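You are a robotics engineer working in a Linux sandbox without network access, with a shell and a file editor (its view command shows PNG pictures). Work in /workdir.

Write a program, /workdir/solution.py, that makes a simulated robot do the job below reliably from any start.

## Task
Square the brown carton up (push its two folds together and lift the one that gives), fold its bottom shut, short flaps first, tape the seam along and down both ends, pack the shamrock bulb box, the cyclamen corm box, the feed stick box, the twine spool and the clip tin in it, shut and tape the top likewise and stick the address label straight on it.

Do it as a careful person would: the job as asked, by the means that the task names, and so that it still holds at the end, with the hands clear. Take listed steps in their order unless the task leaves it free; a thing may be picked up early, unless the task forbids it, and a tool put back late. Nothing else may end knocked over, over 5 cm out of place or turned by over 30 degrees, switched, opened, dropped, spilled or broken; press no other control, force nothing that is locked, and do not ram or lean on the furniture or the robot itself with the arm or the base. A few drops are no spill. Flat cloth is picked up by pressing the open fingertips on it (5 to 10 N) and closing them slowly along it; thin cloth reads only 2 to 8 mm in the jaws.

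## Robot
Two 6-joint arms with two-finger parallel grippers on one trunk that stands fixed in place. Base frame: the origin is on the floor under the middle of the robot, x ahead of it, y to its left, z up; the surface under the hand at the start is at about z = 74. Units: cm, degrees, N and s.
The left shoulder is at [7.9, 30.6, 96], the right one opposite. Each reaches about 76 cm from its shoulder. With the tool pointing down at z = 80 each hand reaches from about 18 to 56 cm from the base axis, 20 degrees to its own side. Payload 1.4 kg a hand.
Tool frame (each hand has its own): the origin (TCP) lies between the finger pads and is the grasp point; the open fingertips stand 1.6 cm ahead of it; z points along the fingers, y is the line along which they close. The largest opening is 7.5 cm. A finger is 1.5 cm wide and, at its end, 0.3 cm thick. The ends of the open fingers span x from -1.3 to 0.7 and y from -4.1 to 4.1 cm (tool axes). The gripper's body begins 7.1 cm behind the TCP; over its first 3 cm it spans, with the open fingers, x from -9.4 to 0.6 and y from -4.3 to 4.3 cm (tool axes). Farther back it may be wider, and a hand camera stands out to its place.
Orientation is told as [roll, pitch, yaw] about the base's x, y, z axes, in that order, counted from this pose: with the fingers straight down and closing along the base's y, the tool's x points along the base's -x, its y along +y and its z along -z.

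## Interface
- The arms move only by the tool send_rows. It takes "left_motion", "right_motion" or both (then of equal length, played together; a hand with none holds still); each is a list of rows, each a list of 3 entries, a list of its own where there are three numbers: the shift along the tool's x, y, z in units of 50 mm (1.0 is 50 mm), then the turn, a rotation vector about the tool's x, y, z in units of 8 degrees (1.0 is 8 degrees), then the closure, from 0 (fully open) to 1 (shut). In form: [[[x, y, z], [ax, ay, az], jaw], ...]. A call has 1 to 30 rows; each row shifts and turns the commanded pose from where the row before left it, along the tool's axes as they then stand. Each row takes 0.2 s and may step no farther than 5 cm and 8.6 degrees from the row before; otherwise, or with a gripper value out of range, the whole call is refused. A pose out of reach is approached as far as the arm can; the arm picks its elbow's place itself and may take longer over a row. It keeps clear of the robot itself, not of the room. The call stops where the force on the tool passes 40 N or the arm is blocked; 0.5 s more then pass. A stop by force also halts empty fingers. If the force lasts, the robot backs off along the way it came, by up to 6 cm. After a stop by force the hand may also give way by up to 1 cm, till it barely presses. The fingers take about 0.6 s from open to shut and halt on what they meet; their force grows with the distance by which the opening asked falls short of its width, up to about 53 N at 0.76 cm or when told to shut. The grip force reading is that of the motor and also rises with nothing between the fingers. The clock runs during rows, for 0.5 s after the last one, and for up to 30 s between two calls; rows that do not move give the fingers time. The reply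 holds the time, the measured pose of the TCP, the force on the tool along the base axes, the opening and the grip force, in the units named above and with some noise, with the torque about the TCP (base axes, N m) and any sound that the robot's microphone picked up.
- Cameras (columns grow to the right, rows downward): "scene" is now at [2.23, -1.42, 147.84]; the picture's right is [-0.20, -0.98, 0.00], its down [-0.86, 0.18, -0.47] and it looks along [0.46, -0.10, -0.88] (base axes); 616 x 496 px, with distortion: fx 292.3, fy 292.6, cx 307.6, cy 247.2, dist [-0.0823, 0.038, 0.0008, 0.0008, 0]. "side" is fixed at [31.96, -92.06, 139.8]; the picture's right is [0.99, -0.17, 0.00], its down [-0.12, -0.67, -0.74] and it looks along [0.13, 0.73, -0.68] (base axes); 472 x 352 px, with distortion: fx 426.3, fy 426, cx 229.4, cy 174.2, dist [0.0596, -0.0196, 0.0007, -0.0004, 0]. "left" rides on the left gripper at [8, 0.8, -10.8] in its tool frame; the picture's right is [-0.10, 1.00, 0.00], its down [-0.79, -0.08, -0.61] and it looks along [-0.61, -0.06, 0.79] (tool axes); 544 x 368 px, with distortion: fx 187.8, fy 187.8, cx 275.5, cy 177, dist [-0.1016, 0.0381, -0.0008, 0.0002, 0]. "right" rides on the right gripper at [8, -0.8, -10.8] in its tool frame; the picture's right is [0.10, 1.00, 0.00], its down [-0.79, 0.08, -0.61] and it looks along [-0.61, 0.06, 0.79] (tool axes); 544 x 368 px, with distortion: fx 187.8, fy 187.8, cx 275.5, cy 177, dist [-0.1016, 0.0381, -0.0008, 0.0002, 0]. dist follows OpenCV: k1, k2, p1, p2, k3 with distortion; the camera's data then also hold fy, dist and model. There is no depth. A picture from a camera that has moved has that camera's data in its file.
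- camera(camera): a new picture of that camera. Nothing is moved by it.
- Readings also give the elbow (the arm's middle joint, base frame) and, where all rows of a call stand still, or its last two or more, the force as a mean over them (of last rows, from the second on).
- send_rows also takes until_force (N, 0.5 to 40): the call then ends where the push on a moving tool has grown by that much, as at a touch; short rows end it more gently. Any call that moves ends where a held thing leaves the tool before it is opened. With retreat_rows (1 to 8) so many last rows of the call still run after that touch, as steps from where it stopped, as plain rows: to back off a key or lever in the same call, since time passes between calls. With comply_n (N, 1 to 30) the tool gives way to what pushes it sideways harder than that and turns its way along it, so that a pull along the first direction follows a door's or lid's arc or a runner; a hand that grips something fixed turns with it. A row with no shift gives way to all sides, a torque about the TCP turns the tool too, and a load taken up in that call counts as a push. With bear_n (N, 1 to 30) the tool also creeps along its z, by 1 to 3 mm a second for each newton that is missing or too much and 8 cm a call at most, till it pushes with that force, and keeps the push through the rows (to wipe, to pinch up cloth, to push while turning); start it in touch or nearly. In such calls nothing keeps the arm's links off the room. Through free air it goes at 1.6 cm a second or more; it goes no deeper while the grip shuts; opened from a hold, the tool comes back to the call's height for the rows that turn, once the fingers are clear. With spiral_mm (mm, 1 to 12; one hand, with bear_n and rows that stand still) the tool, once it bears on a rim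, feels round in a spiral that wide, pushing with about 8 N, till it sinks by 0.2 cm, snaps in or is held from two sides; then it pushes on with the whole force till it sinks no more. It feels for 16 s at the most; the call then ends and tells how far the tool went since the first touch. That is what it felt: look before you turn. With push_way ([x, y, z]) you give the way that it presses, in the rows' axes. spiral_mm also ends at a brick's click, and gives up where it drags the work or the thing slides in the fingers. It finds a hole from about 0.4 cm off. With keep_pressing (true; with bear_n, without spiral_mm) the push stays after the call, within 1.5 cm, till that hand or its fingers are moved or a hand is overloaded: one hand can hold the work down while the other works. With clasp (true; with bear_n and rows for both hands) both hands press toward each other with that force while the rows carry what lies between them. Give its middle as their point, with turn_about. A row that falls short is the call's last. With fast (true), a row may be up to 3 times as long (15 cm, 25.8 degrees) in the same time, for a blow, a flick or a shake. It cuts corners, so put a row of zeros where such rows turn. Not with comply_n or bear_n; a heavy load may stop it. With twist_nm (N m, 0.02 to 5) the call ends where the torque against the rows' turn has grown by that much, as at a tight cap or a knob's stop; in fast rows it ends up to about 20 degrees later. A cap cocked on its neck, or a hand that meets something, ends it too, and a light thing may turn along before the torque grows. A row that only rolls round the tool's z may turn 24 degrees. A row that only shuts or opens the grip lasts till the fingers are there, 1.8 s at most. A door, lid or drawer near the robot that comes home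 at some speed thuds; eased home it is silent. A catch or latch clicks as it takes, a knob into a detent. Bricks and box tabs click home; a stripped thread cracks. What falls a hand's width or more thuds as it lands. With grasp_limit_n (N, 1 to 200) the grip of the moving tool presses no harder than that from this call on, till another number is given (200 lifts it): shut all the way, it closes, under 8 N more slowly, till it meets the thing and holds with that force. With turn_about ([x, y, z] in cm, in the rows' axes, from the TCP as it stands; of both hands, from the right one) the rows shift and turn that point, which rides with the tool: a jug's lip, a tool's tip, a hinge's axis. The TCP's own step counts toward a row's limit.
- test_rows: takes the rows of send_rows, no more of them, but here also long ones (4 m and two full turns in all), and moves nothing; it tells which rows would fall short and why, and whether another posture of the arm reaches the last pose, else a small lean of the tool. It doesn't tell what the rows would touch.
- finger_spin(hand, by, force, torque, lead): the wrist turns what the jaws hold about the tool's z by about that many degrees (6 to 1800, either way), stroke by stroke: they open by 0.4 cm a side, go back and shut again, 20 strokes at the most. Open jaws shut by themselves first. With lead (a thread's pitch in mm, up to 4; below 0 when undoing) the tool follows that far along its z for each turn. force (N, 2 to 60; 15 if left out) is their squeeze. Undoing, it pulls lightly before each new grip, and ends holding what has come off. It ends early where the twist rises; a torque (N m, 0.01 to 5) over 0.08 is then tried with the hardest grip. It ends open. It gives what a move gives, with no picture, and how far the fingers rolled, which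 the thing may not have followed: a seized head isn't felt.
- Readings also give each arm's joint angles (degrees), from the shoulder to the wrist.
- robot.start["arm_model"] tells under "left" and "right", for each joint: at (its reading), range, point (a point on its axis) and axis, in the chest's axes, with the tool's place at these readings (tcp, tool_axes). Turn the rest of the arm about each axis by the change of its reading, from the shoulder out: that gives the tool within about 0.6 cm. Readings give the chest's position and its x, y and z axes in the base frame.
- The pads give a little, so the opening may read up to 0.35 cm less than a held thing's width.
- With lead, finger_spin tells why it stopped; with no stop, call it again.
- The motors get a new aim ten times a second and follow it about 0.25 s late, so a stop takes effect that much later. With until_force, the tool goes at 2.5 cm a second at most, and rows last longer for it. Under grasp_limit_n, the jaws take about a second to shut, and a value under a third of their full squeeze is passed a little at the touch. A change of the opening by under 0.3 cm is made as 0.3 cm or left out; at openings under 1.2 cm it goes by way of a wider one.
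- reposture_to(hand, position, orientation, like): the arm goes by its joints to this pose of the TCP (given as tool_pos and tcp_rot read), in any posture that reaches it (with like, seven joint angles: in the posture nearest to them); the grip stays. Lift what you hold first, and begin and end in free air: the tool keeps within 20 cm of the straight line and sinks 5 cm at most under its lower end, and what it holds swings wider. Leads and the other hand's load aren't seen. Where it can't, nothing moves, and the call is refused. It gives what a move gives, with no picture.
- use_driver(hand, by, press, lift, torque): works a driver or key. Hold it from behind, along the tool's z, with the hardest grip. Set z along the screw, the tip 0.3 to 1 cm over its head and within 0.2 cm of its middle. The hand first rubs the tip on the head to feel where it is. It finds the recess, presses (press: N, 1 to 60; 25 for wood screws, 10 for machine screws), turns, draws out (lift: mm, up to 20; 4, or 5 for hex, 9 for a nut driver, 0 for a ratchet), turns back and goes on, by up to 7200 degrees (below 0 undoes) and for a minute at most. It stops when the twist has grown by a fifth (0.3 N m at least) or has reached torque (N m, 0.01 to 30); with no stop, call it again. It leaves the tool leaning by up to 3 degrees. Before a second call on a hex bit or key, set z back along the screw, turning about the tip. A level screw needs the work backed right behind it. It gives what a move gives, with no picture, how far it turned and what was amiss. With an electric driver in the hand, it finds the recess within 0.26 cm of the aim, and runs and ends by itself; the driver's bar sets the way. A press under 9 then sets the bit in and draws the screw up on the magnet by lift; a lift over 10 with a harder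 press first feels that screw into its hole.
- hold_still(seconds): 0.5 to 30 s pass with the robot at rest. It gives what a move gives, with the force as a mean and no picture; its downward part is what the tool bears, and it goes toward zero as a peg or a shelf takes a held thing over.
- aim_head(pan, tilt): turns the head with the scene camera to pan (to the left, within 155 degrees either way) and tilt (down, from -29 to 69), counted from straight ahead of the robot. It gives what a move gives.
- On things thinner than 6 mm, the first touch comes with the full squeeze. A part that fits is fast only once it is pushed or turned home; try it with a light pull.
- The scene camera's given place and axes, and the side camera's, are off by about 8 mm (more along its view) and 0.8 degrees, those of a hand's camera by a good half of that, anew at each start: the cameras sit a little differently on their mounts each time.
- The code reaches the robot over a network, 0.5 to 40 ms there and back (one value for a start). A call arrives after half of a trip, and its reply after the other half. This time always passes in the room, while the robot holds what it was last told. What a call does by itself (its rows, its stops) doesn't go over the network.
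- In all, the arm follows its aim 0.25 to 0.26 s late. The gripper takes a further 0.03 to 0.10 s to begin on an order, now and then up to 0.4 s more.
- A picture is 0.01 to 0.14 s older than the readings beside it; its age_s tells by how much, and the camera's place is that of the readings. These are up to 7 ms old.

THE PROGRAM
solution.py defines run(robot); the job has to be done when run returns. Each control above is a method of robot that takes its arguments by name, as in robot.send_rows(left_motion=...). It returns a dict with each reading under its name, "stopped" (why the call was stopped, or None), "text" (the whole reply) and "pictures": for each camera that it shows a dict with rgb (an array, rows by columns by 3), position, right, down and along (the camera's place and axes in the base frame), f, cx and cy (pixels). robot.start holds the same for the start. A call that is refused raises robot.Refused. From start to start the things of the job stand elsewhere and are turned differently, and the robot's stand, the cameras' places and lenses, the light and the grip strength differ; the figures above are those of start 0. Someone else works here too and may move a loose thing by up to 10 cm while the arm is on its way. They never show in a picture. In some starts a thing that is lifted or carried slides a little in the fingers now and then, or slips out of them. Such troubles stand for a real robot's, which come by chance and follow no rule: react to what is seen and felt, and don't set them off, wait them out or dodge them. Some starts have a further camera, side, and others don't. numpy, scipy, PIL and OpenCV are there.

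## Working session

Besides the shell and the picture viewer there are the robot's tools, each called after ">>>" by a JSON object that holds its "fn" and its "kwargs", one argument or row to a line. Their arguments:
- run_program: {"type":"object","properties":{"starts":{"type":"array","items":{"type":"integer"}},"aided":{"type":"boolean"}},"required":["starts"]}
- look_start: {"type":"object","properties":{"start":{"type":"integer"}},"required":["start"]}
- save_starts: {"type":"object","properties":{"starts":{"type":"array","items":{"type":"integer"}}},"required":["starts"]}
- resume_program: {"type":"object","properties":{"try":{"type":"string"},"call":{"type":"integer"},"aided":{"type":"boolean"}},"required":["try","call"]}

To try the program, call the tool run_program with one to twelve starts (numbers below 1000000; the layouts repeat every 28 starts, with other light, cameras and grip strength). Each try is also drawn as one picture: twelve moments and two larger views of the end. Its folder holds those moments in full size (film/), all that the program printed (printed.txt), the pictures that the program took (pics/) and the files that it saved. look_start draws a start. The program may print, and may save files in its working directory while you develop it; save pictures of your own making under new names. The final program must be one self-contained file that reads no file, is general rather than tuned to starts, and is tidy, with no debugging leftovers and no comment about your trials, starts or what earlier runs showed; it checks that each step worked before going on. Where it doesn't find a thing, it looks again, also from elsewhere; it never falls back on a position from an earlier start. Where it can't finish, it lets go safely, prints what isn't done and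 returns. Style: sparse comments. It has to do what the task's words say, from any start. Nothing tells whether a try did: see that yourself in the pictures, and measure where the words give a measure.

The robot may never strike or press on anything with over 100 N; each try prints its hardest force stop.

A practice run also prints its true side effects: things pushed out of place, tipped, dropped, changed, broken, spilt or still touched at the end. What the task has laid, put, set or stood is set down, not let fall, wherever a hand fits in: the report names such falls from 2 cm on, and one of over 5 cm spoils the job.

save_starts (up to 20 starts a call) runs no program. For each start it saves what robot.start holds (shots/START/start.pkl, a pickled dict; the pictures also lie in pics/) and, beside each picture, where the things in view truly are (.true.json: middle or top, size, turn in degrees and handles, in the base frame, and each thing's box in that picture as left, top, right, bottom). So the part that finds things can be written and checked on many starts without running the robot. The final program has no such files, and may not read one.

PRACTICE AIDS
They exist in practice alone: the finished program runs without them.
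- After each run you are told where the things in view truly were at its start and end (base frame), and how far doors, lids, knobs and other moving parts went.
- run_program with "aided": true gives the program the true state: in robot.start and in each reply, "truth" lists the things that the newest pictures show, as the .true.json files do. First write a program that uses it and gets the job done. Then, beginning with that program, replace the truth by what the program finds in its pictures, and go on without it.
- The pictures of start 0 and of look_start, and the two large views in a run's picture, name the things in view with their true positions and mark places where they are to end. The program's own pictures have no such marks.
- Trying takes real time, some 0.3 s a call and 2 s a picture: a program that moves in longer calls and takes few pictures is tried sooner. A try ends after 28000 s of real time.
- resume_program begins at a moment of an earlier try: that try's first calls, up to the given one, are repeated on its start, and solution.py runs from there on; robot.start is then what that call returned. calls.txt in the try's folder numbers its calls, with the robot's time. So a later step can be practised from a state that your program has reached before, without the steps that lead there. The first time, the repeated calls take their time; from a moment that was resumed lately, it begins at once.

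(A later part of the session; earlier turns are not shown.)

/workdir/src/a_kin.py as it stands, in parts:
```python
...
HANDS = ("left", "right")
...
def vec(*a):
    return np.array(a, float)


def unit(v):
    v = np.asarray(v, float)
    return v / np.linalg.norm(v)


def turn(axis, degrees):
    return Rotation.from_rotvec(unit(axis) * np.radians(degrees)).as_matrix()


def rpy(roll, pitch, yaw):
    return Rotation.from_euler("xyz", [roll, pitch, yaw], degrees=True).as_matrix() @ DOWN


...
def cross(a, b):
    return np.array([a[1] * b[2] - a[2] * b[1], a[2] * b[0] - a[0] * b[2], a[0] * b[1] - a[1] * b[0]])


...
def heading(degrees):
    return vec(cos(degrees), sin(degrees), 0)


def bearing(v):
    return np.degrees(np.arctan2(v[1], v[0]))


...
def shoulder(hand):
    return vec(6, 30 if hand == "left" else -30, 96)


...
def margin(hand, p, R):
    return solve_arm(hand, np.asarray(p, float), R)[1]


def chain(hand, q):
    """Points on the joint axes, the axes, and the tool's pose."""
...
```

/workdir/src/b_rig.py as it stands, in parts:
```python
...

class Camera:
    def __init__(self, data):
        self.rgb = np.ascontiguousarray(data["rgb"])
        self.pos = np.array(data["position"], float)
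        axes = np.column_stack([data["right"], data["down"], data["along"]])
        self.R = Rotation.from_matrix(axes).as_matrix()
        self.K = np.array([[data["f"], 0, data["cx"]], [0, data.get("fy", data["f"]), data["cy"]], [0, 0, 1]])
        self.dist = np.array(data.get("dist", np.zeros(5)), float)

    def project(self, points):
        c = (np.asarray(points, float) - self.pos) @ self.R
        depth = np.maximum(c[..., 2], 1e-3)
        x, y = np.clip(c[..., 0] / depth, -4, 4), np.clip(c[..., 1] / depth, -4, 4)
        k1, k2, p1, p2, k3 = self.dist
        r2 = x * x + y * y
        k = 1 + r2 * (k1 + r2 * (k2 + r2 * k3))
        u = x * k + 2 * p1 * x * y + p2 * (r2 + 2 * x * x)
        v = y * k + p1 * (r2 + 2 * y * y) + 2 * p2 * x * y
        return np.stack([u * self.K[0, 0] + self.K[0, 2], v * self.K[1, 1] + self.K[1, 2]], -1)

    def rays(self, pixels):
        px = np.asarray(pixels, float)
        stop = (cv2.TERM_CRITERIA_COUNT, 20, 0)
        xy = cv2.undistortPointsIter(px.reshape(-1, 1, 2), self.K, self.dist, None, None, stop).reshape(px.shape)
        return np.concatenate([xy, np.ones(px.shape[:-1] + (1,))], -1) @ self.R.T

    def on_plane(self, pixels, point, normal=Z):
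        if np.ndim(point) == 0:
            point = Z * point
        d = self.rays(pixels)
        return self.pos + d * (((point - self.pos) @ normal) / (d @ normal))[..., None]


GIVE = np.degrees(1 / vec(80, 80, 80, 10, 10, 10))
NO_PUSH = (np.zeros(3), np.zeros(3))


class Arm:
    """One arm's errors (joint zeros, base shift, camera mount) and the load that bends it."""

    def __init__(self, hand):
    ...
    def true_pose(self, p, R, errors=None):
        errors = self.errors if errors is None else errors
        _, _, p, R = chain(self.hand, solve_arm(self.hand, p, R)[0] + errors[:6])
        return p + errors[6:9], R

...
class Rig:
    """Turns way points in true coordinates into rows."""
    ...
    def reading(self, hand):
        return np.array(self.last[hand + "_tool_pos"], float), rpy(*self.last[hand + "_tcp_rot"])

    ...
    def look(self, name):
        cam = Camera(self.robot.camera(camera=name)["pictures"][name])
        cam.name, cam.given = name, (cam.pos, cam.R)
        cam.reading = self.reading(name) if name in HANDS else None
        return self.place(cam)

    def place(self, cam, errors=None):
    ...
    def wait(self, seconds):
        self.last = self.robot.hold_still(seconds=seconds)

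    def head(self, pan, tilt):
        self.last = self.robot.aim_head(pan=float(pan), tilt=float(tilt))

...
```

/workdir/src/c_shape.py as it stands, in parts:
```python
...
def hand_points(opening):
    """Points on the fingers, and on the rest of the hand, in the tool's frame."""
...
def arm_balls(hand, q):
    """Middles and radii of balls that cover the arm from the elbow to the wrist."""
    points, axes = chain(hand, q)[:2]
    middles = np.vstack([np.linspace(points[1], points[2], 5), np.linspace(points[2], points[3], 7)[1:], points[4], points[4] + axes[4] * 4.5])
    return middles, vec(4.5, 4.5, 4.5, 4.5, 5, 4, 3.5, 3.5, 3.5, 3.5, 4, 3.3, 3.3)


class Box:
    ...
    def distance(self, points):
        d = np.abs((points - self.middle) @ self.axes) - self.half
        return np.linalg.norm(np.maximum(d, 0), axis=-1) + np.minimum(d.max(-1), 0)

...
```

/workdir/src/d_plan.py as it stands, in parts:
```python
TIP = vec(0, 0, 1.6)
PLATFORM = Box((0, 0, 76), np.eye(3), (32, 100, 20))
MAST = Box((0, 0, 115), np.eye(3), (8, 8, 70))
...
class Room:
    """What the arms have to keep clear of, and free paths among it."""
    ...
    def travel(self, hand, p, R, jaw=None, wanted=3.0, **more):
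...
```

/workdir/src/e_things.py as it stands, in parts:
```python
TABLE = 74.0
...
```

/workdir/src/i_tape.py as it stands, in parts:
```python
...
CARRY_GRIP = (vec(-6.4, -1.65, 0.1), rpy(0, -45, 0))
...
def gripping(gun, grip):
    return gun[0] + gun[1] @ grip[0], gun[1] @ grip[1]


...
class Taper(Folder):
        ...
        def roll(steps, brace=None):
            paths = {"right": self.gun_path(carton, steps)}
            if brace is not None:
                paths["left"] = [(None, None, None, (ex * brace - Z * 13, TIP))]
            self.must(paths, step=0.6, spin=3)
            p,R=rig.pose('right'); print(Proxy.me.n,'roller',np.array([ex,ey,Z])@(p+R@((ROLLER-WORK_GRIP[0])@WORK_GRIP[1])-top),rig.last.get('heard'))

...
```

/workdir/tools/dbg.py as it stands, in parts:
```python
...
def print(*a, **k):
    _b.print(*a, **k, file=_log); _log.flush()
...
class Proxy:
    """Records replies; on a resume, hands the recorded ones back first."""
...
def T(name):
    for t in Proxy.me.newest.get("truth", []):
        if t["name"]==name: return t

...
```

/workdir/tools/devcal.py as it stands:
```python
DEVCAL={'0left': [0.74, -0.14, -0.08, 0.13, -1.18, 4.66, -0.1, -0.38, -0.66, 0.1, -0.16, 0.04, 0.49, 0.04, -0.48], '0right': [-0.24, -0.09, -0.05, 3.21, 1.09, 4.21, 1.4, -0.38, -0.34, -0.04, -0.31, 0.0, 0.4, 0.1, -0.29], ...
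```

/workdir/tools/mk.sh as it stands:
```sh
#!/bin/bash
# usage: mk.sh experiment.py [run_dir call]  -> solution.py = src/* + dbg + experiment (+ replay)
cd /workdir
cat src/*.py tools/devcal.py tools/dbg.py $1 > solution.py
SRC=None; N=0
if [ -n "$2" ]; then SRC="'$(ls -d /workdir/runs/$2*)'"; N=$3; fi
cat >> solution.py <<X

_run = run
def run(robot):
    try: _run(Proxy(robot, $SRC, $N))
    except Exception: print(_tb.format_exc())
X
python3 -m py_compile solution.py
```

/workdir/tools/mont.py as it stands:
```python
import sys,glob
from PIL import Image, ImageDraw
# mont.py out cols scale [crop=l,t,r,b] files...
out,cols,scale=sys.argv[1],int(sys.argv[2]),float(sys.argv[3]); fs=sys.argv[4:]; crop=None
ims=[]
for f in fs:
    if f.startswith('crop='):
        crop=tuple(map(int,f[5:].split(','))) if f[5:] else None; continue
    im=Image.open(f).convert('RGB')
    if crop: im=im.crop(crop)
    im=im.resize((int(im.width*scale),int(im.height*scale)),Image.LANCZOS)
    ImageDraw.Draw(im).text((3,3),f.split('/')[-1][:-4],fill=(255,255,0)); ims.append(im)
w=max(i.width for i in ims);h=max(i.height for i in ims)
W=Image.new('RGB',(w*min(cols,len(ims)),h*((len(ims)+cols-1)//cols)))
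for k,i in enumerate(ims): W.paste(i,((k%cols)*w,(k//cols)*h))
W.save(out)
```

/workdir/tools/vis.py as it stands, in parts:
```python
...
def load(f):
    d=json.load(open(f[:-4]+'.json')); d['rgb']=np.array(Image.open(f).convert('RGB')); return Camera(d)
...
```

View /workdir/v/a.png

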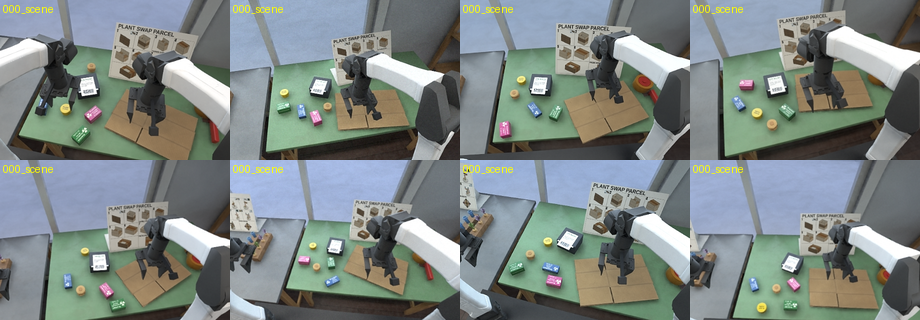

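```bash
cd /workdir; python3 - <<'E'
s=open('src/b_rig.py').read()
a=s.index('class Camera:'); b=s.index('GIVE =')
s=s[:a]+'''class Camera:
    def __init__(self, data):
        self.rgb = np.ascontiguousarray(data["rgb"])
        self.pos = np.array(data["position"], float)
        axes = np.column_stack([data["right"], data["down"], data["along"]])
        self.R = Rotation.from_matrix(axes).as_matrix()
        self.K = np.array([[data["f"], 0, data["cx"]], [0, data.get("fy", data["f"]), data["cy"]], [0, 0, 1]])
        self.dist = np.array(data.get("dist", np.zeros(5)), float)
        self.smooth = cv2.GaussianBlur(self.rgb.astype(np.float32), (0, 0), 0.7) + 4
        red, green, blue = cv2.split(np.log(self.smooth))
        self.tone = np.dstack([green - red, green - blue, (red + green + blue) / 3])

    def project(self, points):
        c = (np.asarray(points, float) - self.pos) @ self.R
        depth = np.maximum(c[..., 2], 1e-3)
        x, y = np.clip(c[..., 0] / depth, -4, 4), np.clip(c[..., 1] / depth, -4, 4)
        k1, k2, p1, p2, k3 = self.dist
        r2 = x * x + y * y
        k = 1 + np.minimum(r2, 4) * (k1 + np.minimum(r2, 4) * (k2 + np.minimum(r2, 4) * k3))
        u = x * k + 2 * p1 * x * y + p2 * (r2 + 2 * x * x)
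        v = y * k + p1 * (r2 + 2 * y * y) + 2 * p2 * x * y
        return np.stack([u * self.K[0, 0] + self.K[0, 2], v * self.K[1, 1] + self.K[1, 2]], -1)

    def rays(self, pixels):
        px = np.asarray(pixels, float)
        stop = (cv2.TERM_CRITERIA_COUNT, 20, 0)
        xy = cv2.undistortPointsIter(px.reshape(-1, 1, 2), self.K, self.dist, None, None, stop).reshape(px.shape)
        return np.concatenate([xy, np.ones(px.shape[:-1] + (1,))], -1) @ self.R.T

    def on_plane(self, pixels, point, normal=Z):
        if np.ndim(point) == 0:
            point = Z * point
        d = self.rays(pixels)
        return self.pos + d * (((point - self.pos) @ normal) / (d @ normal))[..., None]

    def cast(self, points, z):
        """Where the points appear on a level plane."""
        d = points - self.pos
        return self.pos + d * ((z - self.pos[2]) / np.minimum(d[..., 2:], -0.5))


'''+s[b:]
s=s.replace("k = 1 + np.minimum(r2, 4) * (k1 + np.minimum(r2, 4) * (k2 + np.minimum(r2, 4) * k3))","k = np.polyval([k3, k2, k1, 1], np.minimum(r2, 4))")
open('src/b_rig.py','w').write(s)
E
cat > src/f_see.py <<'E'


def sample(image, pixels):
    pixels = np.asarray(pixels, np.float32)
    return cv2.remap(np.asarray(image, np.float32), pixels[..., 0], pixels[..., 1], cv2.INTER_LINEAR)


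def prism(middle, radius, height, sides=16):
    ring = np.array([heading(a) for a in np.arange(sides) * 360 / sides]) * radius
    return np.vstack([middle + ring + Z * height / 2, middle + ring - Z * height / 2])


def hulls(cam, solids, z):
    """For each convex solid, its outline on the plane and the numbers of the corners that make it."""
    first = 0
    for solid in solids:
        flat = cam.cast(solid, z)[:, :2]
        order = cv2.convexHull(flat.astype(np.float32), returnPoints=False).ravel()
        yield flat[order], order + first
        first += len(solid)


def outline(cam, solids, step):
    """Points on the solids' common outline, as weights of their corners, with their pixels and outward normals."""
    corners = np.vstack(solids)
    shapes = list(hulls(cam, solids, TABLE))
    weights, outs = [], []
    for flat, order in shapes:
        for a, b, edge in zip(order, np.roll(order, -1), np.roll(flat, -1, 0) - flat):
            shares = np.arange(0.5, np.linalg.norm(corners[a] - corners[b]) / step + 0.2)
            part = np.zeros((len(shares), len(corners)))
            part[:, b] = shares / max(len(shares), 1)
            part[:, a] = 1 - part[:, b]
            weights.append(part)
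            outs.append(np.tile(unit([edge[1], -edge[0], 1e-9]), (len(shares), 1)))
    weights, outs = np.vstack(weights), np.vstack(outs)
    points = cam.cast(weights @ corners, TABLE)
    free = (points - cam.pos) @ cam.R[:, 2] > 3
    for flat, _ in shapes:
        edges, to = np.roll(flat, -1, 0) - flat, (points + outs * 0.3)[:, None, :2] - flat
        free &= (edges[:, 0] * to[..., 1] - edges[:, 1] * to[..., 0]).min(1) < 0
    pixels = cam.project(points)
    along = cam.project(points + np.cross(Z, outs) * 0.1) - pixels
    normals = along[:, ::-1] * (-1, 1) / (np.linalg.norm(along, axis=1, keepdims=True) + 1e-9)
    free &= ((pixels > 5) & (pixels < np.array(cam.rgb.shape[1::-1]) - 6)).all(1)
    return weights[free], pixels[free], normals[free]


def borders(cam, solids, inside, outside, reach, step):
    """Finds the step from one colour to the other within some pixels of the outline."""
    weights, pixels, normals = outline(cam, solids, step)
    if not len(pixels):
        return weights, pixels, normals, 0
    span = np.arange(-reach - 5, reach + 5.1, 0.5)
    lines = pixels[:, None] + normals[:, None] * span[:, None]
    kernel = np.r_[np.ones(6), np.zeros(9)][None] / 6
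    match = np.minimum(cv2.filter2D(sample(inside, lines), -1, kernel), cv2.filter2D(sample(outside, lines), -1, kernel[:, ::-1]))
    match *= np.abs(span) <= reach
    blend = cv2.filter2D(sample(outside, lines) - sample(inside, lines), -1, np.sign(np.arange(-4.0, 5))[None]) / 8
    rows, at = np.arange(len(pixels)), np.argmax((match > 0.7) * (2 + blend - 0.4 * np.abs(span) / reach), 1)
    found = match[rows, at] > 0.7
    colours = sample(cam.smooth, lines)[rows[:, None], np.clip(at[:, None] + np.arange(-6, 7), 0, len(span) - 1)]
    before, after = colours[:, :2].mean(1, keepdims=True), colours[:, -2:].mean(1, keepdims=True)
    shares = ((colours - after) * (before - after)).sum(2) / (((before - after) ** 2).sum(2) + 1e-6)
    offsets = span[at] + 0.5 * (np.clip(shares[:, 2:-2], 0, 1).sum(1) - 4.5)
    return weights[found], (pixels + normals * offsets[:, None])[found], normals[found], len(pixels)


def misses(cam, solids, border):
    weights, pixels, normals, _ = border
    return ((cam.project(weights @ np.vstack(solids)) - pixels) * normals).sum(1)


def softened(residuals, scale):
    return residuals / (1 + (residuals / scale) ** 2) ** 0.4
E
cat > /tmp/poses.py <<'E'
exec(open('/workdir/tools/vis.py').read())
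class FR:
    start=pickle.load(open('/workdir/shots/4/start.pkl','rb'))
rig=Rig(FR()); rng=np.random.default_rng(int(sys.argv[2])); hand=sys.argv[1]
room=Room(rig)
d0=FR.start['pictures'][hand]; c0=Camera(d0); p0,R0=rig.reading(hand); cp=R0.T@(c0.pos-p0); cR=R0.T@c0.R
SIG=np.r_[.7,.25,.25,2.5,2.5,2.5,.7,.4,.5,.4,.4,.4,.4,.4,.4]
def flat(x,y,a): return [Box((x,y,74.6),turn(Z,a),(27.3,41,1.2)).corners()]
scenes=[(flat(42,-36,0),(30,-95)),(flat(49,-15,0),(30,-75)),(flat(40,-30,20),(20,-85)),(flat(52,-35,-20),(35,-90))]
def cam_at(q):
    p,R=chain(hand,q)[2:]; c=Camera.__new__(Camera); c.__dict__.update(c0.__dict__); c.name=hand; c.reading=(p,R); c.given=(p+R@cp,R@cR); return rig.place(c,np.zeros(15))
def info(q):
    out=[]
    for sol,(tx,ty) in scenes:
        qq=q.copy(); qq[0]+=bearing(sol[0].mean(0)-shoulder(hand)); c=cam_at(qq); J=[]
        p,R=c.reading; pts=np.vstack(hand_points(7.5))@R.T+p
        if pts[:,2].min()<90 or pts[:,0].max()>50 or PLATFORM.distance(pts).min()<4 or MAST.distance(pts).min()<8: return None
        if arm_balls(hand,qq)[0][:,0].max()>48: return None
        for k,s in enumerate((sol,[Box((tx+35,ty+60,73),np.eye(3),(70,120,2)).corners()])):
            w,px,n=outline(c,s,2.0 if k==0 else 5)
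            ok=~((px[:,1]>205)&(np.abs(px[:,0]-272)<120))
            if k: ok&=(w@s[0])[:,0]<tx+45
            if k==0 and ok.sum()<35: return None
            b=(w[ok],px[ok],n[ok],0)
            J.append(np.column_stack([misses(rig.place(c,e*.01*SIG),s,b)/.01 for e in np.eye(15)])); rig.place(c,np.zeros(15))
        J=np.vstack(J)/1.0; I=J.T@J
        # model noise: each view is off by ~0.12deg/0.12cm
        N=np.zeros((15,15)); N[9:,9:]=np.diag((.12/SIG[9:])**2); I=I-I@np.linalg.inv(np.eye(15)+N@I)@N@I
        out.append(I)
    return np.array(out)
work=[]
while len(work)<60:
    p=vec(rng.uniform(30,58),rng.uniform(-25,25) if hand=='left' else rng.uniform(-60,5),rng.uniform(75,92)); R=rpy(rng.uniform(-70,70),rng.uniform(-60,20),rng.uniform(-100,100))
    if margin(hand,p,R)>8:
        a=rig.arms[hand]; work.append(np.column_stack([(lambda t:t[0]+t[1]@TIP-p-R@TIP)(a.true_pose(p,R,e*.01*SIG))/.01 for e in np.eye(15)]))
W=np.vstack(work); W=W.T@W/len(work)
cands=[]
while len(cands)<700:
    q=vec(rng.integers(-6,7)*5,rng.integers(-6,9)*5,rng.integers(10,27)*5,rng.integers(-15,16)*5,rng.integers(-15,16)*5,rng.integers(-21,22)*5)
    qq=q.copy(); qq[0]+=bearing(vec(45,-28,0)-shoulder(hand)); p,R=chain(hand,qq)[2:]
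    if unit(vec(45,-28,74)-p-R@cp)@R@cR[:,2]<.72 or p[2]>118 or p[2]<90: continue
    I=info(q)
    if I is not None: cands.append((q,I))
def cost(Is): return np.sqrt(np.mean([np.trace(W@np.linalg.inv(np.eye(15)+I)) for I in Is]))
print('prior',cost(0*cands[0][1]))
for K in (6,8):
    sel=list(range(K))
    for it in range(3):
        for k in range(K):
            rest=sum(cands[i][1] for j,i in enumerate(sel) if j!=k)
            sel[k]=int(np.argmin([cost(rest+c[1])+(i in sel[:k]+sel[k+1:]) for i,c in enumerate(cands)]))
    print(hand,K,cost(sum(cands[i][1] for i in sel)),[tuple(map(int,cands[i][0])) for i in sorted(sel,key=lambda i:cands[i][0][5])])
E
(timeout 550 python3 /tmp/poses.py left 0 & timeout 550 python3 /tmp/poses.py right 0; wait)
```

```text
prior 1.7256533134475278
left 6 0.14695711699264047 [(-10, 40, 60, 65, 35, -80), (20, 20, 130, -45, -70, -75), (30, 35, 90, 75, -50, -65), (-5, 30, 90, 65, 40, 65), (-15, 30, 110, -35, 65, 65), (30, 20, 90, 75, -45, 80)]
left 8 0.13176295702603777 [(-10, 40, 60, 65, 35, -80), (20, 20, 130, -45, -70, -75), (10, 30, 120, -50, -45, -70), (30, 35, 90, 75, -50, -65), (-5, 30, 85, 75, 40, 60), (-5, 30, 90, 65, 40, 65), (-15, 30, 110, -35, 65, 65), (20, -15, 130, 15, -25, 80)]
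prior 1.731513047957417
right 6 0.15947320588947353 [(30, 0, 125, 55, -65, -105), (-25, 20, 95, 75, 40, -85), (30, 35, 90, 75, -50, -65), (25, 0, 130, 65, -65, 40), (15, -25, 120, 45, 40, 65), (-25, 5, 125, 65, 45, 100)]
right 8 0.14305248053279182 [(20, 0, 130, 65, -35, -85), (-25, 20, 95, 75, 40, -85), (30, 35, 90, 75, -50, -65), (30, -5, 120, 70, -65, 25), (25, 0, 130, 65, -65, 40), (15, -25, 120, 45, 40, 65), (-15, 20, 110, 65, 40, 75), (-25, 5, 125, 65, 45, 100)]
```

```bash
cd /workdir; cat > exp/e33.py <<'E'
SWEEP={'left':[(-10,40,60,65,35,-80),(20,20,130,-45,-70,-75),(30,35,90,75,-50,-65),(30,20,90,75,-45,80),(-5,30,90,65,40,65),(-15,30,110,-35,65,65)],
'right':[(-25,20,95,75,40,-85),(30,0,125,55,-65,-105),(30,35,90,75,-50,-65),(25,0,130,65,-65,40),(15,-25,120,45,40,65),(-25,5,125,65,45,100)]}
ASIDE={'left':(vec(20,54,102),rpy(0,-15,55)),'right':(vec(17,-58,101),rpy(0,-15,-65))}
def run(robot):
    rig=Rig(robot); room=Room(rig)
    room.boxes['zone']=Box((70,0,70),np.eye(3),(106,200,28)); room.boxes['poster']=Box((80,-20,90),np.eye(3),(46,120,26))
    rig.head(-15,52)
    for h in HANDS: room.travel(h,*ASIDE[h])
    rig.look('scene'); t=T('brown carton'); mid=vec(*t['centre'])+heading(t['yaw'])*8.5
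    tr={t['name']:t for t in Proxy.me.newest['truth']}
    for h in HANDS:
        for q in SWEEP[h]:
            q=vec(*q); q[0]+=bearing(mid-shoulder(h)); room.travel(h,*chain(h,q)[2:]); rig.wait(.5); rig.look(h)
        if h=='left':
            for k in ('shamrock bulb box','twine spool'):
                p=vec(*tr[k]['centre']); a=bearing(p-shoulder(h)); p=p-heading(a)*max(np.linalg.norm((p-shoulder(h))[:2])-48,0); p[2]=88
                room.travel(h,p,rpy(0,-25,a),skip=('zone',)); rig.look(h)
        else:
            g=tr['red tape gun']; p,R=gripping((vec(*g['centre']),turn(Z,g['yaw'])),CARRY_GRIP); print(g,margin(h,p,R))
            room.travel(h,p+Z*11-R[:,2]*3,R,skip=('zone','poster')); rig.look(h)
        room.travel(h,*ASIDE[h],skip=('poster',))
E
tools/mk.sh exp/e33.py
```

```text
(no output)
```

>>> {"fn": "run_program", "kwargs": {
  "starts": [1,2,9,13,20,23],
  "aided": true
}}

```text
start 1: the program ran to its end; ended at 16 s after 5 calls; force stops 0; side effects: none; picture: runs/057_start1/film.png
truly, at the start (base frame, cm): shamrock bulb box middle [29.9, 14.8, 76.0], turned 151.0 degrees; brown carton inside top [42.0, -8.8, 82.8], turned -107.0 degrees; cyclamen corm box middle [41.7, 11.7, 76.0], turned -35.0 degrees; feed stick box middle [41.4, 38.5, 75.2], turned 9.0 degrees; twine spool middle [73.2, 20.1, 75.9], turned -72.0 degrees; clip tin middle [42.0, 26.0, 75.5], turned -90.0 degrees; address label middle [54.6, 17.4, 81.5], turned -67.0 degrees; brown carton front bottom flap middle [37.3, -7.3, 74.2], turned to 0.0 degrees (shut 90.0, open 0.0); brown carton left bottom flap middle [38.7, -4.1, 74.9], turned to 0.0 degrees (shut 90.0, open 0.0); brown carton back bottom flap middle [32.2, -23.5, 75.2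], turned to 0.0 degrees (shut 90.0, open 0.0); brown carton left wall middle [47.3, -6.8, 74.9], turned to 2.0 degrees (shut 90.0, open 0.0); brown carton right bottom flap middle [31.5, -27.0, 74.5], turned to -0.0 degrees (shut 90.0, open 0.0); brown carton back wall middle [41.1, -26.3, 75.2], turned to 178.0 degrees (shut 90.0, open 0.0); brown carton right wall middle [40.1, -29.7, 74.5], turned to 2.0 degrees (shut 90.0, open 0.0); label feeder middle [57.0, 18.4, 77.7], turned -67.0 degrees; brown carton left top flap middle [55.9, -9.4, 74.9], turned to 0.0 degrees (shut 90.0, open 0.0)
truly, at the end (base frame, cm): shamrock bulb box middle [29.9, 14.8, 76.0], turned 151.0 degrees; brown carton inside top [42.0, -8.8, 82.8], turned -107.0 degrees; cyclamen corm box middle [41.7, 11.7, 76.0], turned -35.0 degrees; feed stick box middle [41.4, 38.5, 75.2], turned 9.0 degrees; twine spool middle [73.2, 20.1, 75.9], turned -72.0 degrees; clip tin middle [42.0, 26.0, 75.5], turned -90.0 degrees; address label middle [54.6, 17.4, 81.5], turned -67.0 degrees; spider plantlet middle [44.9, 73.3, 79.8], turned 90.0 degrees; brown carton right bottom flap middle [31.5, -27.0, 74.5], turned to -0.0 degrees (shut 90.0, open 0.0); spider plantlet middle [51.9, 73.3, 79.8], turned 90.0 degrees
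truly, parts that move: brown carton front bottom flap turns from 90 (shut) to 0 (open) degrees: 0 at the start, 0 to 0 on the way, 0 at the end; brown carton left bottom flap turns from 90 (shut) to 0 (open) degrees: 0 at the start, 0 to 0 on the way, 0 at the end; brown carton back bottom flap turns from 90 (shut) to 0 (open) degrees: 0 at the start, 0 to 0 on the way, 0 at the end; brown carton left wall turns from 90 (shut) to 0 (open) degrees: 2 at the start, 2 to 2 on the way, 2 at the end; brown carton right bottom flap turns from 90 (shut) to 0 (open) degrees: -0 at the start, -0 to -0 on the way, -0 at the end; brown carton back wall turns from 90 (shut) to 0 (open) degrees: 178 at the start, 178 to 178 on the way, 178 at the end; brown carton right wall turns from 90 (shut) to 0 (open) degrees: 2 at the start, 2 to 2 on the way, 2 at the end; brown carton left top flap turns from 90 (shut) to 0 (open) degrees: 0 at the start, 0 to 0 on the way, 0 at the end

start 2: the program ran to its end; ended at 11 s after 5 calls; force stops 0; side effects: none; picture: runs/057_start2/film.png
truly, at the start (base frame, cm): shamrock bulb box middle [59.7, 20.5, 76.0], turned 99.0 degrees; brown carton inside top [47.6, -21.7, 82.8], turned -97.0 degrees; cyclamen corm box middle [48.9, 2.1, 76.0], turned -167.0 degrees; feed stick box middle [55.7, 10.1, 75.2], turned -175.0 degrees; twine spool middle [55.4, -5.6, 75.9], turned -93.0 degrees; clip tin middle [71.7, 20.4, 75.5], turned -76.0 degrees; address label middle [67.8, -2.4, 81.5], turned -113.0 degrees; brown carton left bottom flap middle [43.5, -17.7, 74.9], turned to 0.0 degrees (shut 90.0, open 0.0); brown carton front bottom flap middle [42.7, -21.2, 74.2], turned to 0.0 degrees (shut 90.0, open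 0.0); brown carton left wall middle [52.5, -18.8, 74.9], turned to 2.0 degrees (shut 90.0, open 0.0); brown carton back bottom flap middle [40.8, -38.0, 75.2], turned to 0.0 degrees (shut 90.0, open 0.0); brown carton right bottom flap middle [40.8, -41.6, 74.5], turned to -0.0 degrees (shut 90.0, open 0.0); brown carton left top flap middle [61.4, -19.8, 74.9], turned to 0.0 degrees (shut 90.0, open 0.0); brown carton back wall middle [50.1, -39.1, 75.2], turned to 178.0 degrees (shut 90.0, open 0.0); brown carton front top flap middle [61.4, -23.3, 74.2], turned to 0.0 degrees (shut 90.0, open 0.0); spider plantlet middle [54.9, 58.3, 79.8], turned 90.0 degrees
truly, at the end (base frame, cm): shamrock bulb box middle [59.7, 20.5, 76.0], turned 99.0 degrees; brown carton inside top [47.6, -21.7, 82.8], turned -97.0 degrees; cyclamen corm box middle [48.9, 2.1, 76.0], turned -167.0 degrees; feed stick box middle [55.7, 10.1, 75.2], turned -175.0 degrees; twine spool middle [55.4, -5.6, 75.9], turned -93.0 degrees; clip tin middle [71.7, 20.4, 75.5], turned -76.0 degrees; address label middle [67.8, -2.4, 81.5], turned -113.0 degrees; brown carton right bottom flap middle [40.8, -41.6, 74.5], turned to -0.0 degrees (shut 90.0, open 0.0); spider plantlet middle [54.9, 58.3, 79.8], turned 90.0 degrees; brown carton back bottom flap middle [40.8, -38.0, 75.2], turned to 0.0 degrees (shut 90.0, open 0.0)
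truly, parts that move: brown carton left bottom flap turns from 90 (shut) to 0 (open) degrees: 0 at the start, 0 to 0 on the way, 0 at the end; brown carton front bottom flap turns from 90 (shut) to 0 (open) degrees: 0 at the start, 0 to 0 on the way, 0 at the end; brown carton left wall turns from 90 (shut) to 0 (open) degrees: 2 at the start, 2 to 2 on the way, 2 at the end; brown carton back bottom flap turns from 90 (shut) to 0 (open) degrees: 0 at the start, 0 to 0 on the way, 0 at the end; brown carton right bottom flap turns from 90 (shut) to 0 (open) degrees: -0 at the start, -0 to -0 on the way, -0 at the end; brown carton left top flap turns from 90 (shut) to 0 (open) degrees: 0 at the start, 0 to 0 on the way, 0 at the end; brown carton back wall turns from 90 (shut) to 0 (open) degrees: 178 at the start, 178 to 178 on the way, 178 at the end; brown carton front top flap turns from 90 (shut) to 0 (open) degrees: 0 at the start, 0 to 0 on the way, 0 at the end

start 9: the program ran to its end; ended at 109 s after 50 calls; force stops 0; side effects: none; picture: runs/057_start9/film.png
truly, at the start (base frame, cm): brown carton middle [37.0, -19.0, 74.2], turned -73.0 degrees; shamrock bulb box middle [37.9, 1.1, 76.0], turned 152.0 degrees; brown carton inside top [32.7, -20.3, 82.8], turned -73.0 degrees; cyclamen corm box middle [30.2, 27.9, 76.0], turned -170.0 degrees; feed stick box middle [41.3, 13.0, 75.2], turned 34.0 degrees; twine spool middle [52.2, 25.0, 75.9], turned -69.0 degrees; clip tin middle [62.5, 21.8, 75.5], turned 86.0 degrees; address label middle [53.4, 9.4, 81.5], turned -98.0 degrees; brown carton left wall middle [36.0, -15.7, 74.9], turned to 2.0 degrees (shut 90.0, open 0.0); brown carton left bottom flap middle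 [27.4, -18.2, 74.9], turned to 0.0 degrees (shut 90.0, open 0.0); brown carton front bottom flap middle [28.0, -21.7, 74.2], turned to 0.0 degrees (shut 90.0, open 0.0); brown carton left top flap middle [44.6, -13.1, 74.9], turned to 0.0 degrees (shut 90.0, open 0.0); brown carton front top flap middle [46.0, -16.4, 74.2], turned to 0.0 degrees (shut 90.0, open 0.0); brown carton back wall middle [41.8, -35.3, 75.2], turned to 178.0 degrees (shut 90.0, open 0.0); brown carton back bottom flap middle [32.8, -38.0, 75.2], turned to 0.0 degrees (shut 90.0, open 0.0); brown carton back top flap middle [50.8, -32.7, 75.2], turned to 0.0 degrees (shut 90.0, open 0.0)
truly, at the end (base frame, cm): brown carton middle [37.0, -19.0, 74.2], turned -73.0 degrees; shamrock bulb box middle [37.9, 1.1, 76.0], turned 152.0 degrees; brown carton inside top [32.7, -20.3, 82.8], turned -73.0 degrees; cyclamen corm box middle [30.2, 27.9, 76.0], turned -170.0 degrees; feed stick box middle [41.3, 13.0, 75.2], turned 34.0 degrees; twine spool middle [52.2, 25.0, 75.9], turned -69.0 degrees; clip tin middle [62.5, 21.8, 75.5], turned 86.0 degrees; address label middle [53.4, 9.4, 81.5], turned -98.0 degrees; spider plantlet middle [44.9, 63.3, 79.8], turned 90.0 degrees; brown carton right bottom flap middle [34.2, -41.2, 74.5], turned to -0.0 degrees (shut 90.0, open 0.0); brown carton back bottom flap middle [32.8, -38.0, 75.2], turned to 0.0 degrees (shut 90.0, open 0.0); spider plantlet middle [51.9, 63.3, 79.8], turned 90.0 degrees; brown carton back wall middle [41.8, -35.3, 75.2], turned to 178.0 degrees (shut 90.0, open 0.0); red tape gun middle [50.1, -54.7, 76.9], turned 7.0 degrees; cuttings block middle [55.5, 63.5, 76.1], turned -90.0 degrees
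truly, parts that move: brown carton left wall turns from 90 (shut) to 0 (open) degrees: 2 at the start, 2 to 2 on the way, 2 at the end; brown carton left bottom flap turns from 90 (shut) to 0 (open) degrees: 0 at the start, 0 to 0 on the way, 0 at the end; brown carton front bottom flap turns from 90 (shut) to 0 (open) degrees: 0 at the start, 0 to 0 on the way, 0 at the end; brown carton left top flap turns from 90 (shut) to 0 (open) degrees: 0 at the start, 0 to 0 on the way, 0 at the end; brown carton front top flap turns from 90 (shut) to 0 (open) degrees: 0 at the start, 0 to 0 on the way, 0 at the end; brown carton back wall turns from 90 (shut) to 0 (open) degrees: 178 at the start, 178 to 178 on the way, 178 at the end; brown carton back bottom flap turns from 90 (shut) to 0 (open) degrees: 0 at the start, 0 to 0 on the way, 0 at the end; brown carton back top flap turns from 90 (shut) to 0 (open) degrees: 0 at the start, 0 to 0 on the way, 0 at the end

start 13: the program ran to its end; ended at 12 s after 5 calls; force stops 0; side effects: none; picture: runs/057_start13/film.png
truly, at the start (base frame, cm): shamrock bulb box middle [43.9, -8.2, 76.0], turned -149.0 degrees; brown carton inside top [50.2, -27.6, 82.8], turned -100.0 degrees; cyclamen corm box middle [67.8, 10.3, 76.0], turned -106.0 degrees; feed stick box middle [56.5, 16.1, 75.2], turned -157.0 degrees; twine spool middle [38.8, 0.6, 75.9], turned 63.0 degrees; clip tin middle [47.2, 6.9, 75.5], turned 53.0 degrees; address label middle [59.0, -6.0, 81.5], turned -90.0 degrees; spider plantlet middle [49.9, 53.3, 79.8], turned 90.0 degrees; brown carton left bottom flap middle [46.4, -23.4, 74.9], turned to 0.0 degrees (shut 90.0, open 0.0); brown carton front bottom flap middle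 [45.4, -26.8, 74.2], turned to 0.0 degrees (shut 90.0, open 0.0); spider plantlet middle [56.9, 53.3, 79.8], turned 90.0 degrees; blue vial middle [51.5, 64.0, 78.1], turned 90.0 degrees; brown carton left wall middle [55.2, -24.9, 74.9], turned to 2.0 degrees (shut 90.0, open 0.0); brown carton back bottom flap middle [42.4, -43.5, 75.2], turned to 0.0 degrees (shut 90.0, open 0.0); cuttings block middle [60.5, 53.5, 76.1], turned -90.0 degrees; purple cutting middle [64.0, 53.8, 79.8], turned 90.0 degrees
truly, at the end (base frame, cm): shamrock bulb box middle [43.9, -8.2, 76.0], turned -149.0 degrees; brown carton inside top [50.2, -27.6, 82.8], turned -100.0 degrees; cyclamen corm box middle [67.8, 10.3, 76.0], turned -106.0 degrees; feed stick box middle [56.5, 16.1, 75.2], turned -157.0 degrees; twine spool middle [38.8, 0.6, 75.9], turned 63.0 degrees; clip tin middle [47.2, 6.9, 75.5], turned 53.0 degrees; address label middle [59.0, -6.0, 81.5], turned -90.0 degrees; brown carton right bottom flap middle [42.2, -47.0, 74.5], turned to -0.0 degrees (shut 90.0, open 0.0); brown carton back bottom flap middle [42.4, -43.5, 75.2], turned to 0.0 degrees (shut 90.0, open 0.0); spider plantlet middle [49.9, 53.3, 79.8], turned 90.0 degrees; brown carton right wall middle [51.0, -48.6, 74.5], turned to 2.0 degrees (shut 90.0, open 0.0); brown carton back wall middle [51.6, -45.1, 75.2], turned to 178.0 degrees (shut 90.0, open 0.0); red tape gun middle [50.4, -69.1, 76.9], turned 10.0 degrees; spider plantlet middle [56.9, 53.3, 79.8], turned 90.0 degrees
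truly, parts that move: brown carton left bottom flap turns from 90 (shut) to 0 (open) degrees: 0 at the start, 0 to 0 on the way, 0 at the end; brown carton front bottom flap turns from 90 (shut) to 0 (open) degrees: 0 at the start, 0 to 0 on the way, 0 at the end; brown carton left wall turns from 90 (shut) to 0 (open) degrees: 2 at the start, 2 to 2 on the way, 2 at the end; brown carton back bottom flap turns from 90 (shut) to 0 (open) degrees: 0 at the start, 0 to 0 on the way, 0 at the end; brown carton right bottom flap turns from 90 (shut) to 0 (open) degrees: -0 at the start, -0 to -0 on the way, -0 at the end; brown carton back wall turns from 90 (shut) to 0 (open) degrees: 178 at the start, 178 to 178 on the way, 178 at the end; brown carton right wall turns from 90 (shut) to 0 (open) degrees: 2 at the start, 2 to 2 on the way, 2 at the end; brown carton back top flap turns from 90 (shut) to 0 (open) degrees: 0 at the start, 0 to 0 on the way, 0 at the end

start 20: the program ran to its end; ended at 101 s after 48 calls; force stops 0; side effects: none; picture: runs/057_start20/film.png
truly, at the start (base frame, cm): brown carton middle [43.8, -32.2, 74.2], turned -67.0 degrees; shamrock bulb box middle [29.1, -13.1, 76.0], turned 96.0 degrees; brown carton inside top [39.7, -33.9, 82.8], turned -67.0 degrees; cyclamen corm box middle [38.2, -8.5, 76.0], turned 27.0 degrees; feed stick box middle [48.0, 12.9, 75.2], turned 5.0 degrees; twine spool middle [40.4, 5.5, 75.9], turned -137.0 degrees; clip tin middle [69.2, 1.3, 75.5], turned 109.0 degrees; address label middle [54.7, -6.9, 81.5], turned -94.0 degrees; brown carton left bottom flap middle [34.1, -32.5, 74.9], turned to 0.0 degrees (shut 90.0, open 0.0); brown carton left wall middle [42.4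, -29.0, 74.9], turned to 2.0 degrees (shut 90.0, open 0.0); brown carton front bottom flap middle [35.1, -35.9, 74.2], turned to 0.0 degrees (shut 90.0, open 0.0); spider plantlet middle [44.9, 53.3, 79.8], turned 90.0 degrees; brown carton left top flap middle [50.7, -25.5, 74.9], turned to 0.0 degrees (shut 90.0, open 0.0); brown carton front top flap middle [52.4, -28.5, 74.2], turned to 0.0 degrees (shut 90.0, open 0.0); spider plantlet middle [51.9, 53.3, 79.8], turned 90.0 degrees; brown carton back bottom flap middle [41.8, -51.5, 75.2], turned to 0.0 degrees (shut 90.0, open 0.0)
truly, at the end (base frame, cm): brown carton middle [43.8, -32.2, 74.2], turned -67.0 degrees; shamrock bulb box middle [29.1, -13.1, 76.0], turned 96.0 degrees; brown carton inside top [39.7, -33.9, 82.8], turned -67.0 degrees; cyclamen corm box middle [38.2, -8.5, 76.0], turned 27.0 degrees; feed stick box middle [48.0, 12.9, 75.2], turned 5.0 degrees; twine spool middle [40.4, 5.5, 75.9], turned -137.0 degrees; clip tin middle [69.2, 1.3, 75.5], turned 109.0 degrees; address label middle [54.7, -6.9, 81.5], turned -94.0 degrees; brown carton left bottom flap middle [34.1, -32.5, 74.9], turned to 0.0 degrees (shut 90.0, open 0.0); brown carton front bottom flap middle [35.1, -35.9, 74.2], turned to 0.0 degrees (shut 90.0, open 0.0); brown carton left wall middle [42.4, -29.0, 74.9], turned to 2.0 degrees (shut 90.0, open 0.0); brown carton left top flap middle [50.7, -25.5, 74.9], turned to 0.0 degrees (shut 90.0, open 0.0); brown carton front top flap middle [52.4, -28.5, 74.2], turned to 0.0 degrees (shut 90.0, open 0.0); brown carton back bottom flap middle [41.8, -51.5, 75.2], turned to 0.0 degrees (shut 90.0, open 0.0); brown carton back wall middle [50.4, -47.8, 75.2], turned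 to 178.0 degrees (shut 90.0, open 0.0); spider plantlet middle [44.9, 53.3, 79.8], turned 90.0 degrees
truly, parts that move: brown carton left bottom flap turns from 90 (shut) to 0 (open) degrees: 0 at the start, 0 to 0 on the way, 0 at the end; brown carton left wall turns from 90 (shut) to 0 (open) degrees: 2 at the start, 2 to 2 on the way, 2 at the end; brown carton front bottom flap turns from 90 (shut) to 0 (open) degrees: 0 at the start, 0 to 0 on the way, 0 at the end; brown carton left top flap turns from 90 (shut) to 0 (open) degrees: 0 at the start, 0 to 0 on the way, 0 at the end; brown carton front top flap turns from 90 (shut) to 0 (open) degrees: 0 at the start, 0 to 0 on the way, 0 at the end; brown carton back bottom flap turns from 90 (shut) to 0 (open) degrees: 0 at the start, 0 to 0 on the way, 0 at the end; brown carton back wall turns from 90 (shut) to 0 (open) degrees: 178 at the start, 178 to 178 on the way, 178 at the end; brown carton back top flap turns from 90 (shut) to 0 (open) degrees: 0 at the start, 0 to 0 on the way, 0 at the end

start 23: the program ran to its end; ended at 114 s after 52 calls; force stops 0; side effects: none; picture: runs/057_start23/film.png
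truly, at the start (base frame, cm): brown carton middle [39.5, -8.0, 74.2], turned -71.0 degrees; shamrock bulb box middle [34.4, 37.1, 76.0], turned 129.0 degrees; brown carton inside top [35.3, -9.5, 82.8], turned -71.0 degrees; cyclamen corm box middle [31.7, 14.5, 76.0], turned 91.0 degrees; feed stick box middle [39.5, 18.7, 75.2], turned 87.0 degrees; twine spool middle [44.5, 32.8, 75.9], turned -45.0 degrees; clip tin middle [56.2, 25.7, 75.5], turned -61.0 degrees; address label middle [56.1, 13.2, 81.5], turned -105.0 degrees; brown carton left bottom flap middle [29.8, -7.6, 74.9], turned to 0.0 degrees (shut 90.0, open 0.0); brown carton front bottom flap middle [30.6, -11.1, 74.2], turned to 0.0 degrees (shut 90.0, open 0.0); brown carton left wall middle [38.3, -4.7, 74.9], turned to 2.0 degrees (shut 90.0, open 0.0); brown carton left top flap middle [46.8, -1.8, 74.9], turned to 0.0 degrees (shut 90.0, open 0.0); brown carton back bottom flap middle [36.1, -27.1, 75.2], turned to 0.0 degrees (shut 90.0, open 0.0); brown carton front top flap middle [48.4, -5.0, 74.2], turned to 0.0 degrees (shut 90.0, open 0.0); brown carton back wall middle [45.0, -24.1, 75.2], turned to 178.0 degrees (shut 90.0, open 0.0); brown carton back top flap middle [53.9, -21.0, 75.2], turned to 0.0 degrees (shut 90.0, open 0.0)
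truly, at the end (base frame, cm): brown carton middle [39.5, -8.0, 74.2], turned -71.0 degrees; shamrock bulb box middle [34.4, 37.1, 76.0], turned 129.0 degrees; brown carton inside top [35.3, -9.5, 82.8], turned -71.0 degrees; cyclamen corm box middle [31.7, 14.5, 76.0], turned 91.0 degrees; feed stick box middle [39.5, 18.7, 75.2], turned 87.0 degrees; twine spool middle [44.5, 32.8, 75.9], turned -45.0 degrees; clip tin middle [56.2, 25.7, 75.5], turned -61.0 degrees; address label middle [56.1, 13.2, 81.5], turned -105.0 degrees; spider plantlet middle [44.8, 73.3, 79.8], turned 90.0 degrees; red tape gun middle [49.2, -52.8, 76.9], turned 29.0 degrees; brown carton right bottom flap middle [37.6, -30.3, 74.5], turned to -0.0 degrees (shut 90.0, open 0.0); brown carton back bottom flap middle [36.1, -27.1, 75.2], turned to 0.0 degrees (shut 90.0, open 0.0); spider plantlet middle [51.8, 73.3, 79.8], turned 90.0 degrees
truly, parts that move: brown carton left bottom flap turns from 90 (shut) to 0 (open) degrees: 0 at the start, 0 to 0 on the way, 0 at the end; brown carton front bottom flap turns from 90 (shut) to 0 (open) degrees: 0 at the start, 0 to 0 on the way, 0 at the end; brown carton left wall turns from 90 (shut) to 0 (open) degrees: 2 at the start, 2 to 2 on the way, 2 at the end; brown carton left top flap turns from 90 (shut) to 0 (open) degrees: 0 at the start, 0 to 0 on the way, 0 at the end; brown carton back bottom flap turns from 90 (shut) to 0 (open) degrees: 0 at the start, 0 to 0 on the way, 0 at the end; brown carton front top flap turns from 90 (shut) to 0 (open) degrees: 0 at the start, 0 to 0 on the way, 0 at the end; brown carton back wall turns from 90 (shut) to 0 (open) degrees: 178 at the start, 178 to 178 on the way, 178 at the end;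 brown carton back top flap turns from 90 (shut) to 0 (open) degrees: 0 at the start, 0 to 0 on the way, 0 at the end
```

```bash
cd /workdir; for n in 1 9 20 23; do tail -3 runs/057_start$n/log.txt | cut -c1-220; done; python3 tools/mont.py v/a.png 3 0.62 crop=60,60,616,380 $(for n in 1 2 9 13 20 23; do ls runs/057_start$n/pics/*scene.png | tail -1; done); python3 tools/mont.py v/b.png 5 0.4 $(ls runs/057_start23/pics/*{left,right}.png | grep -v /000)
```

```text
                                                     ~^^^^^^^^^^
TypeError: 'NoneType' object is not subscriptable

{'name': 'red tape gun', 'centre': [50.1, -54.7, 76.9], 'size': [30.7, 12.5, 5.8], 'yaw': 7.0, 'tilt': 0, 'foot_top_z': [74.0, 79.8], 'handles': [[41.0, -57.5, 76.9]]} 54.766143627377346
      ~~^^^^^^^^^^^^^^^^
KeyError: 'red tape gun'

{'name': 'red tape gun', 'centre': [49.2, -52.8, 76.9], 'size': [30.7, 12.5, 5.8], 'yaw': 29.0, 'tilt': 0, 'foot_top_z': [74.0, 79.8], 'handles': [[41.8, -58.8, 76.9]]} 45.01097494725765
```

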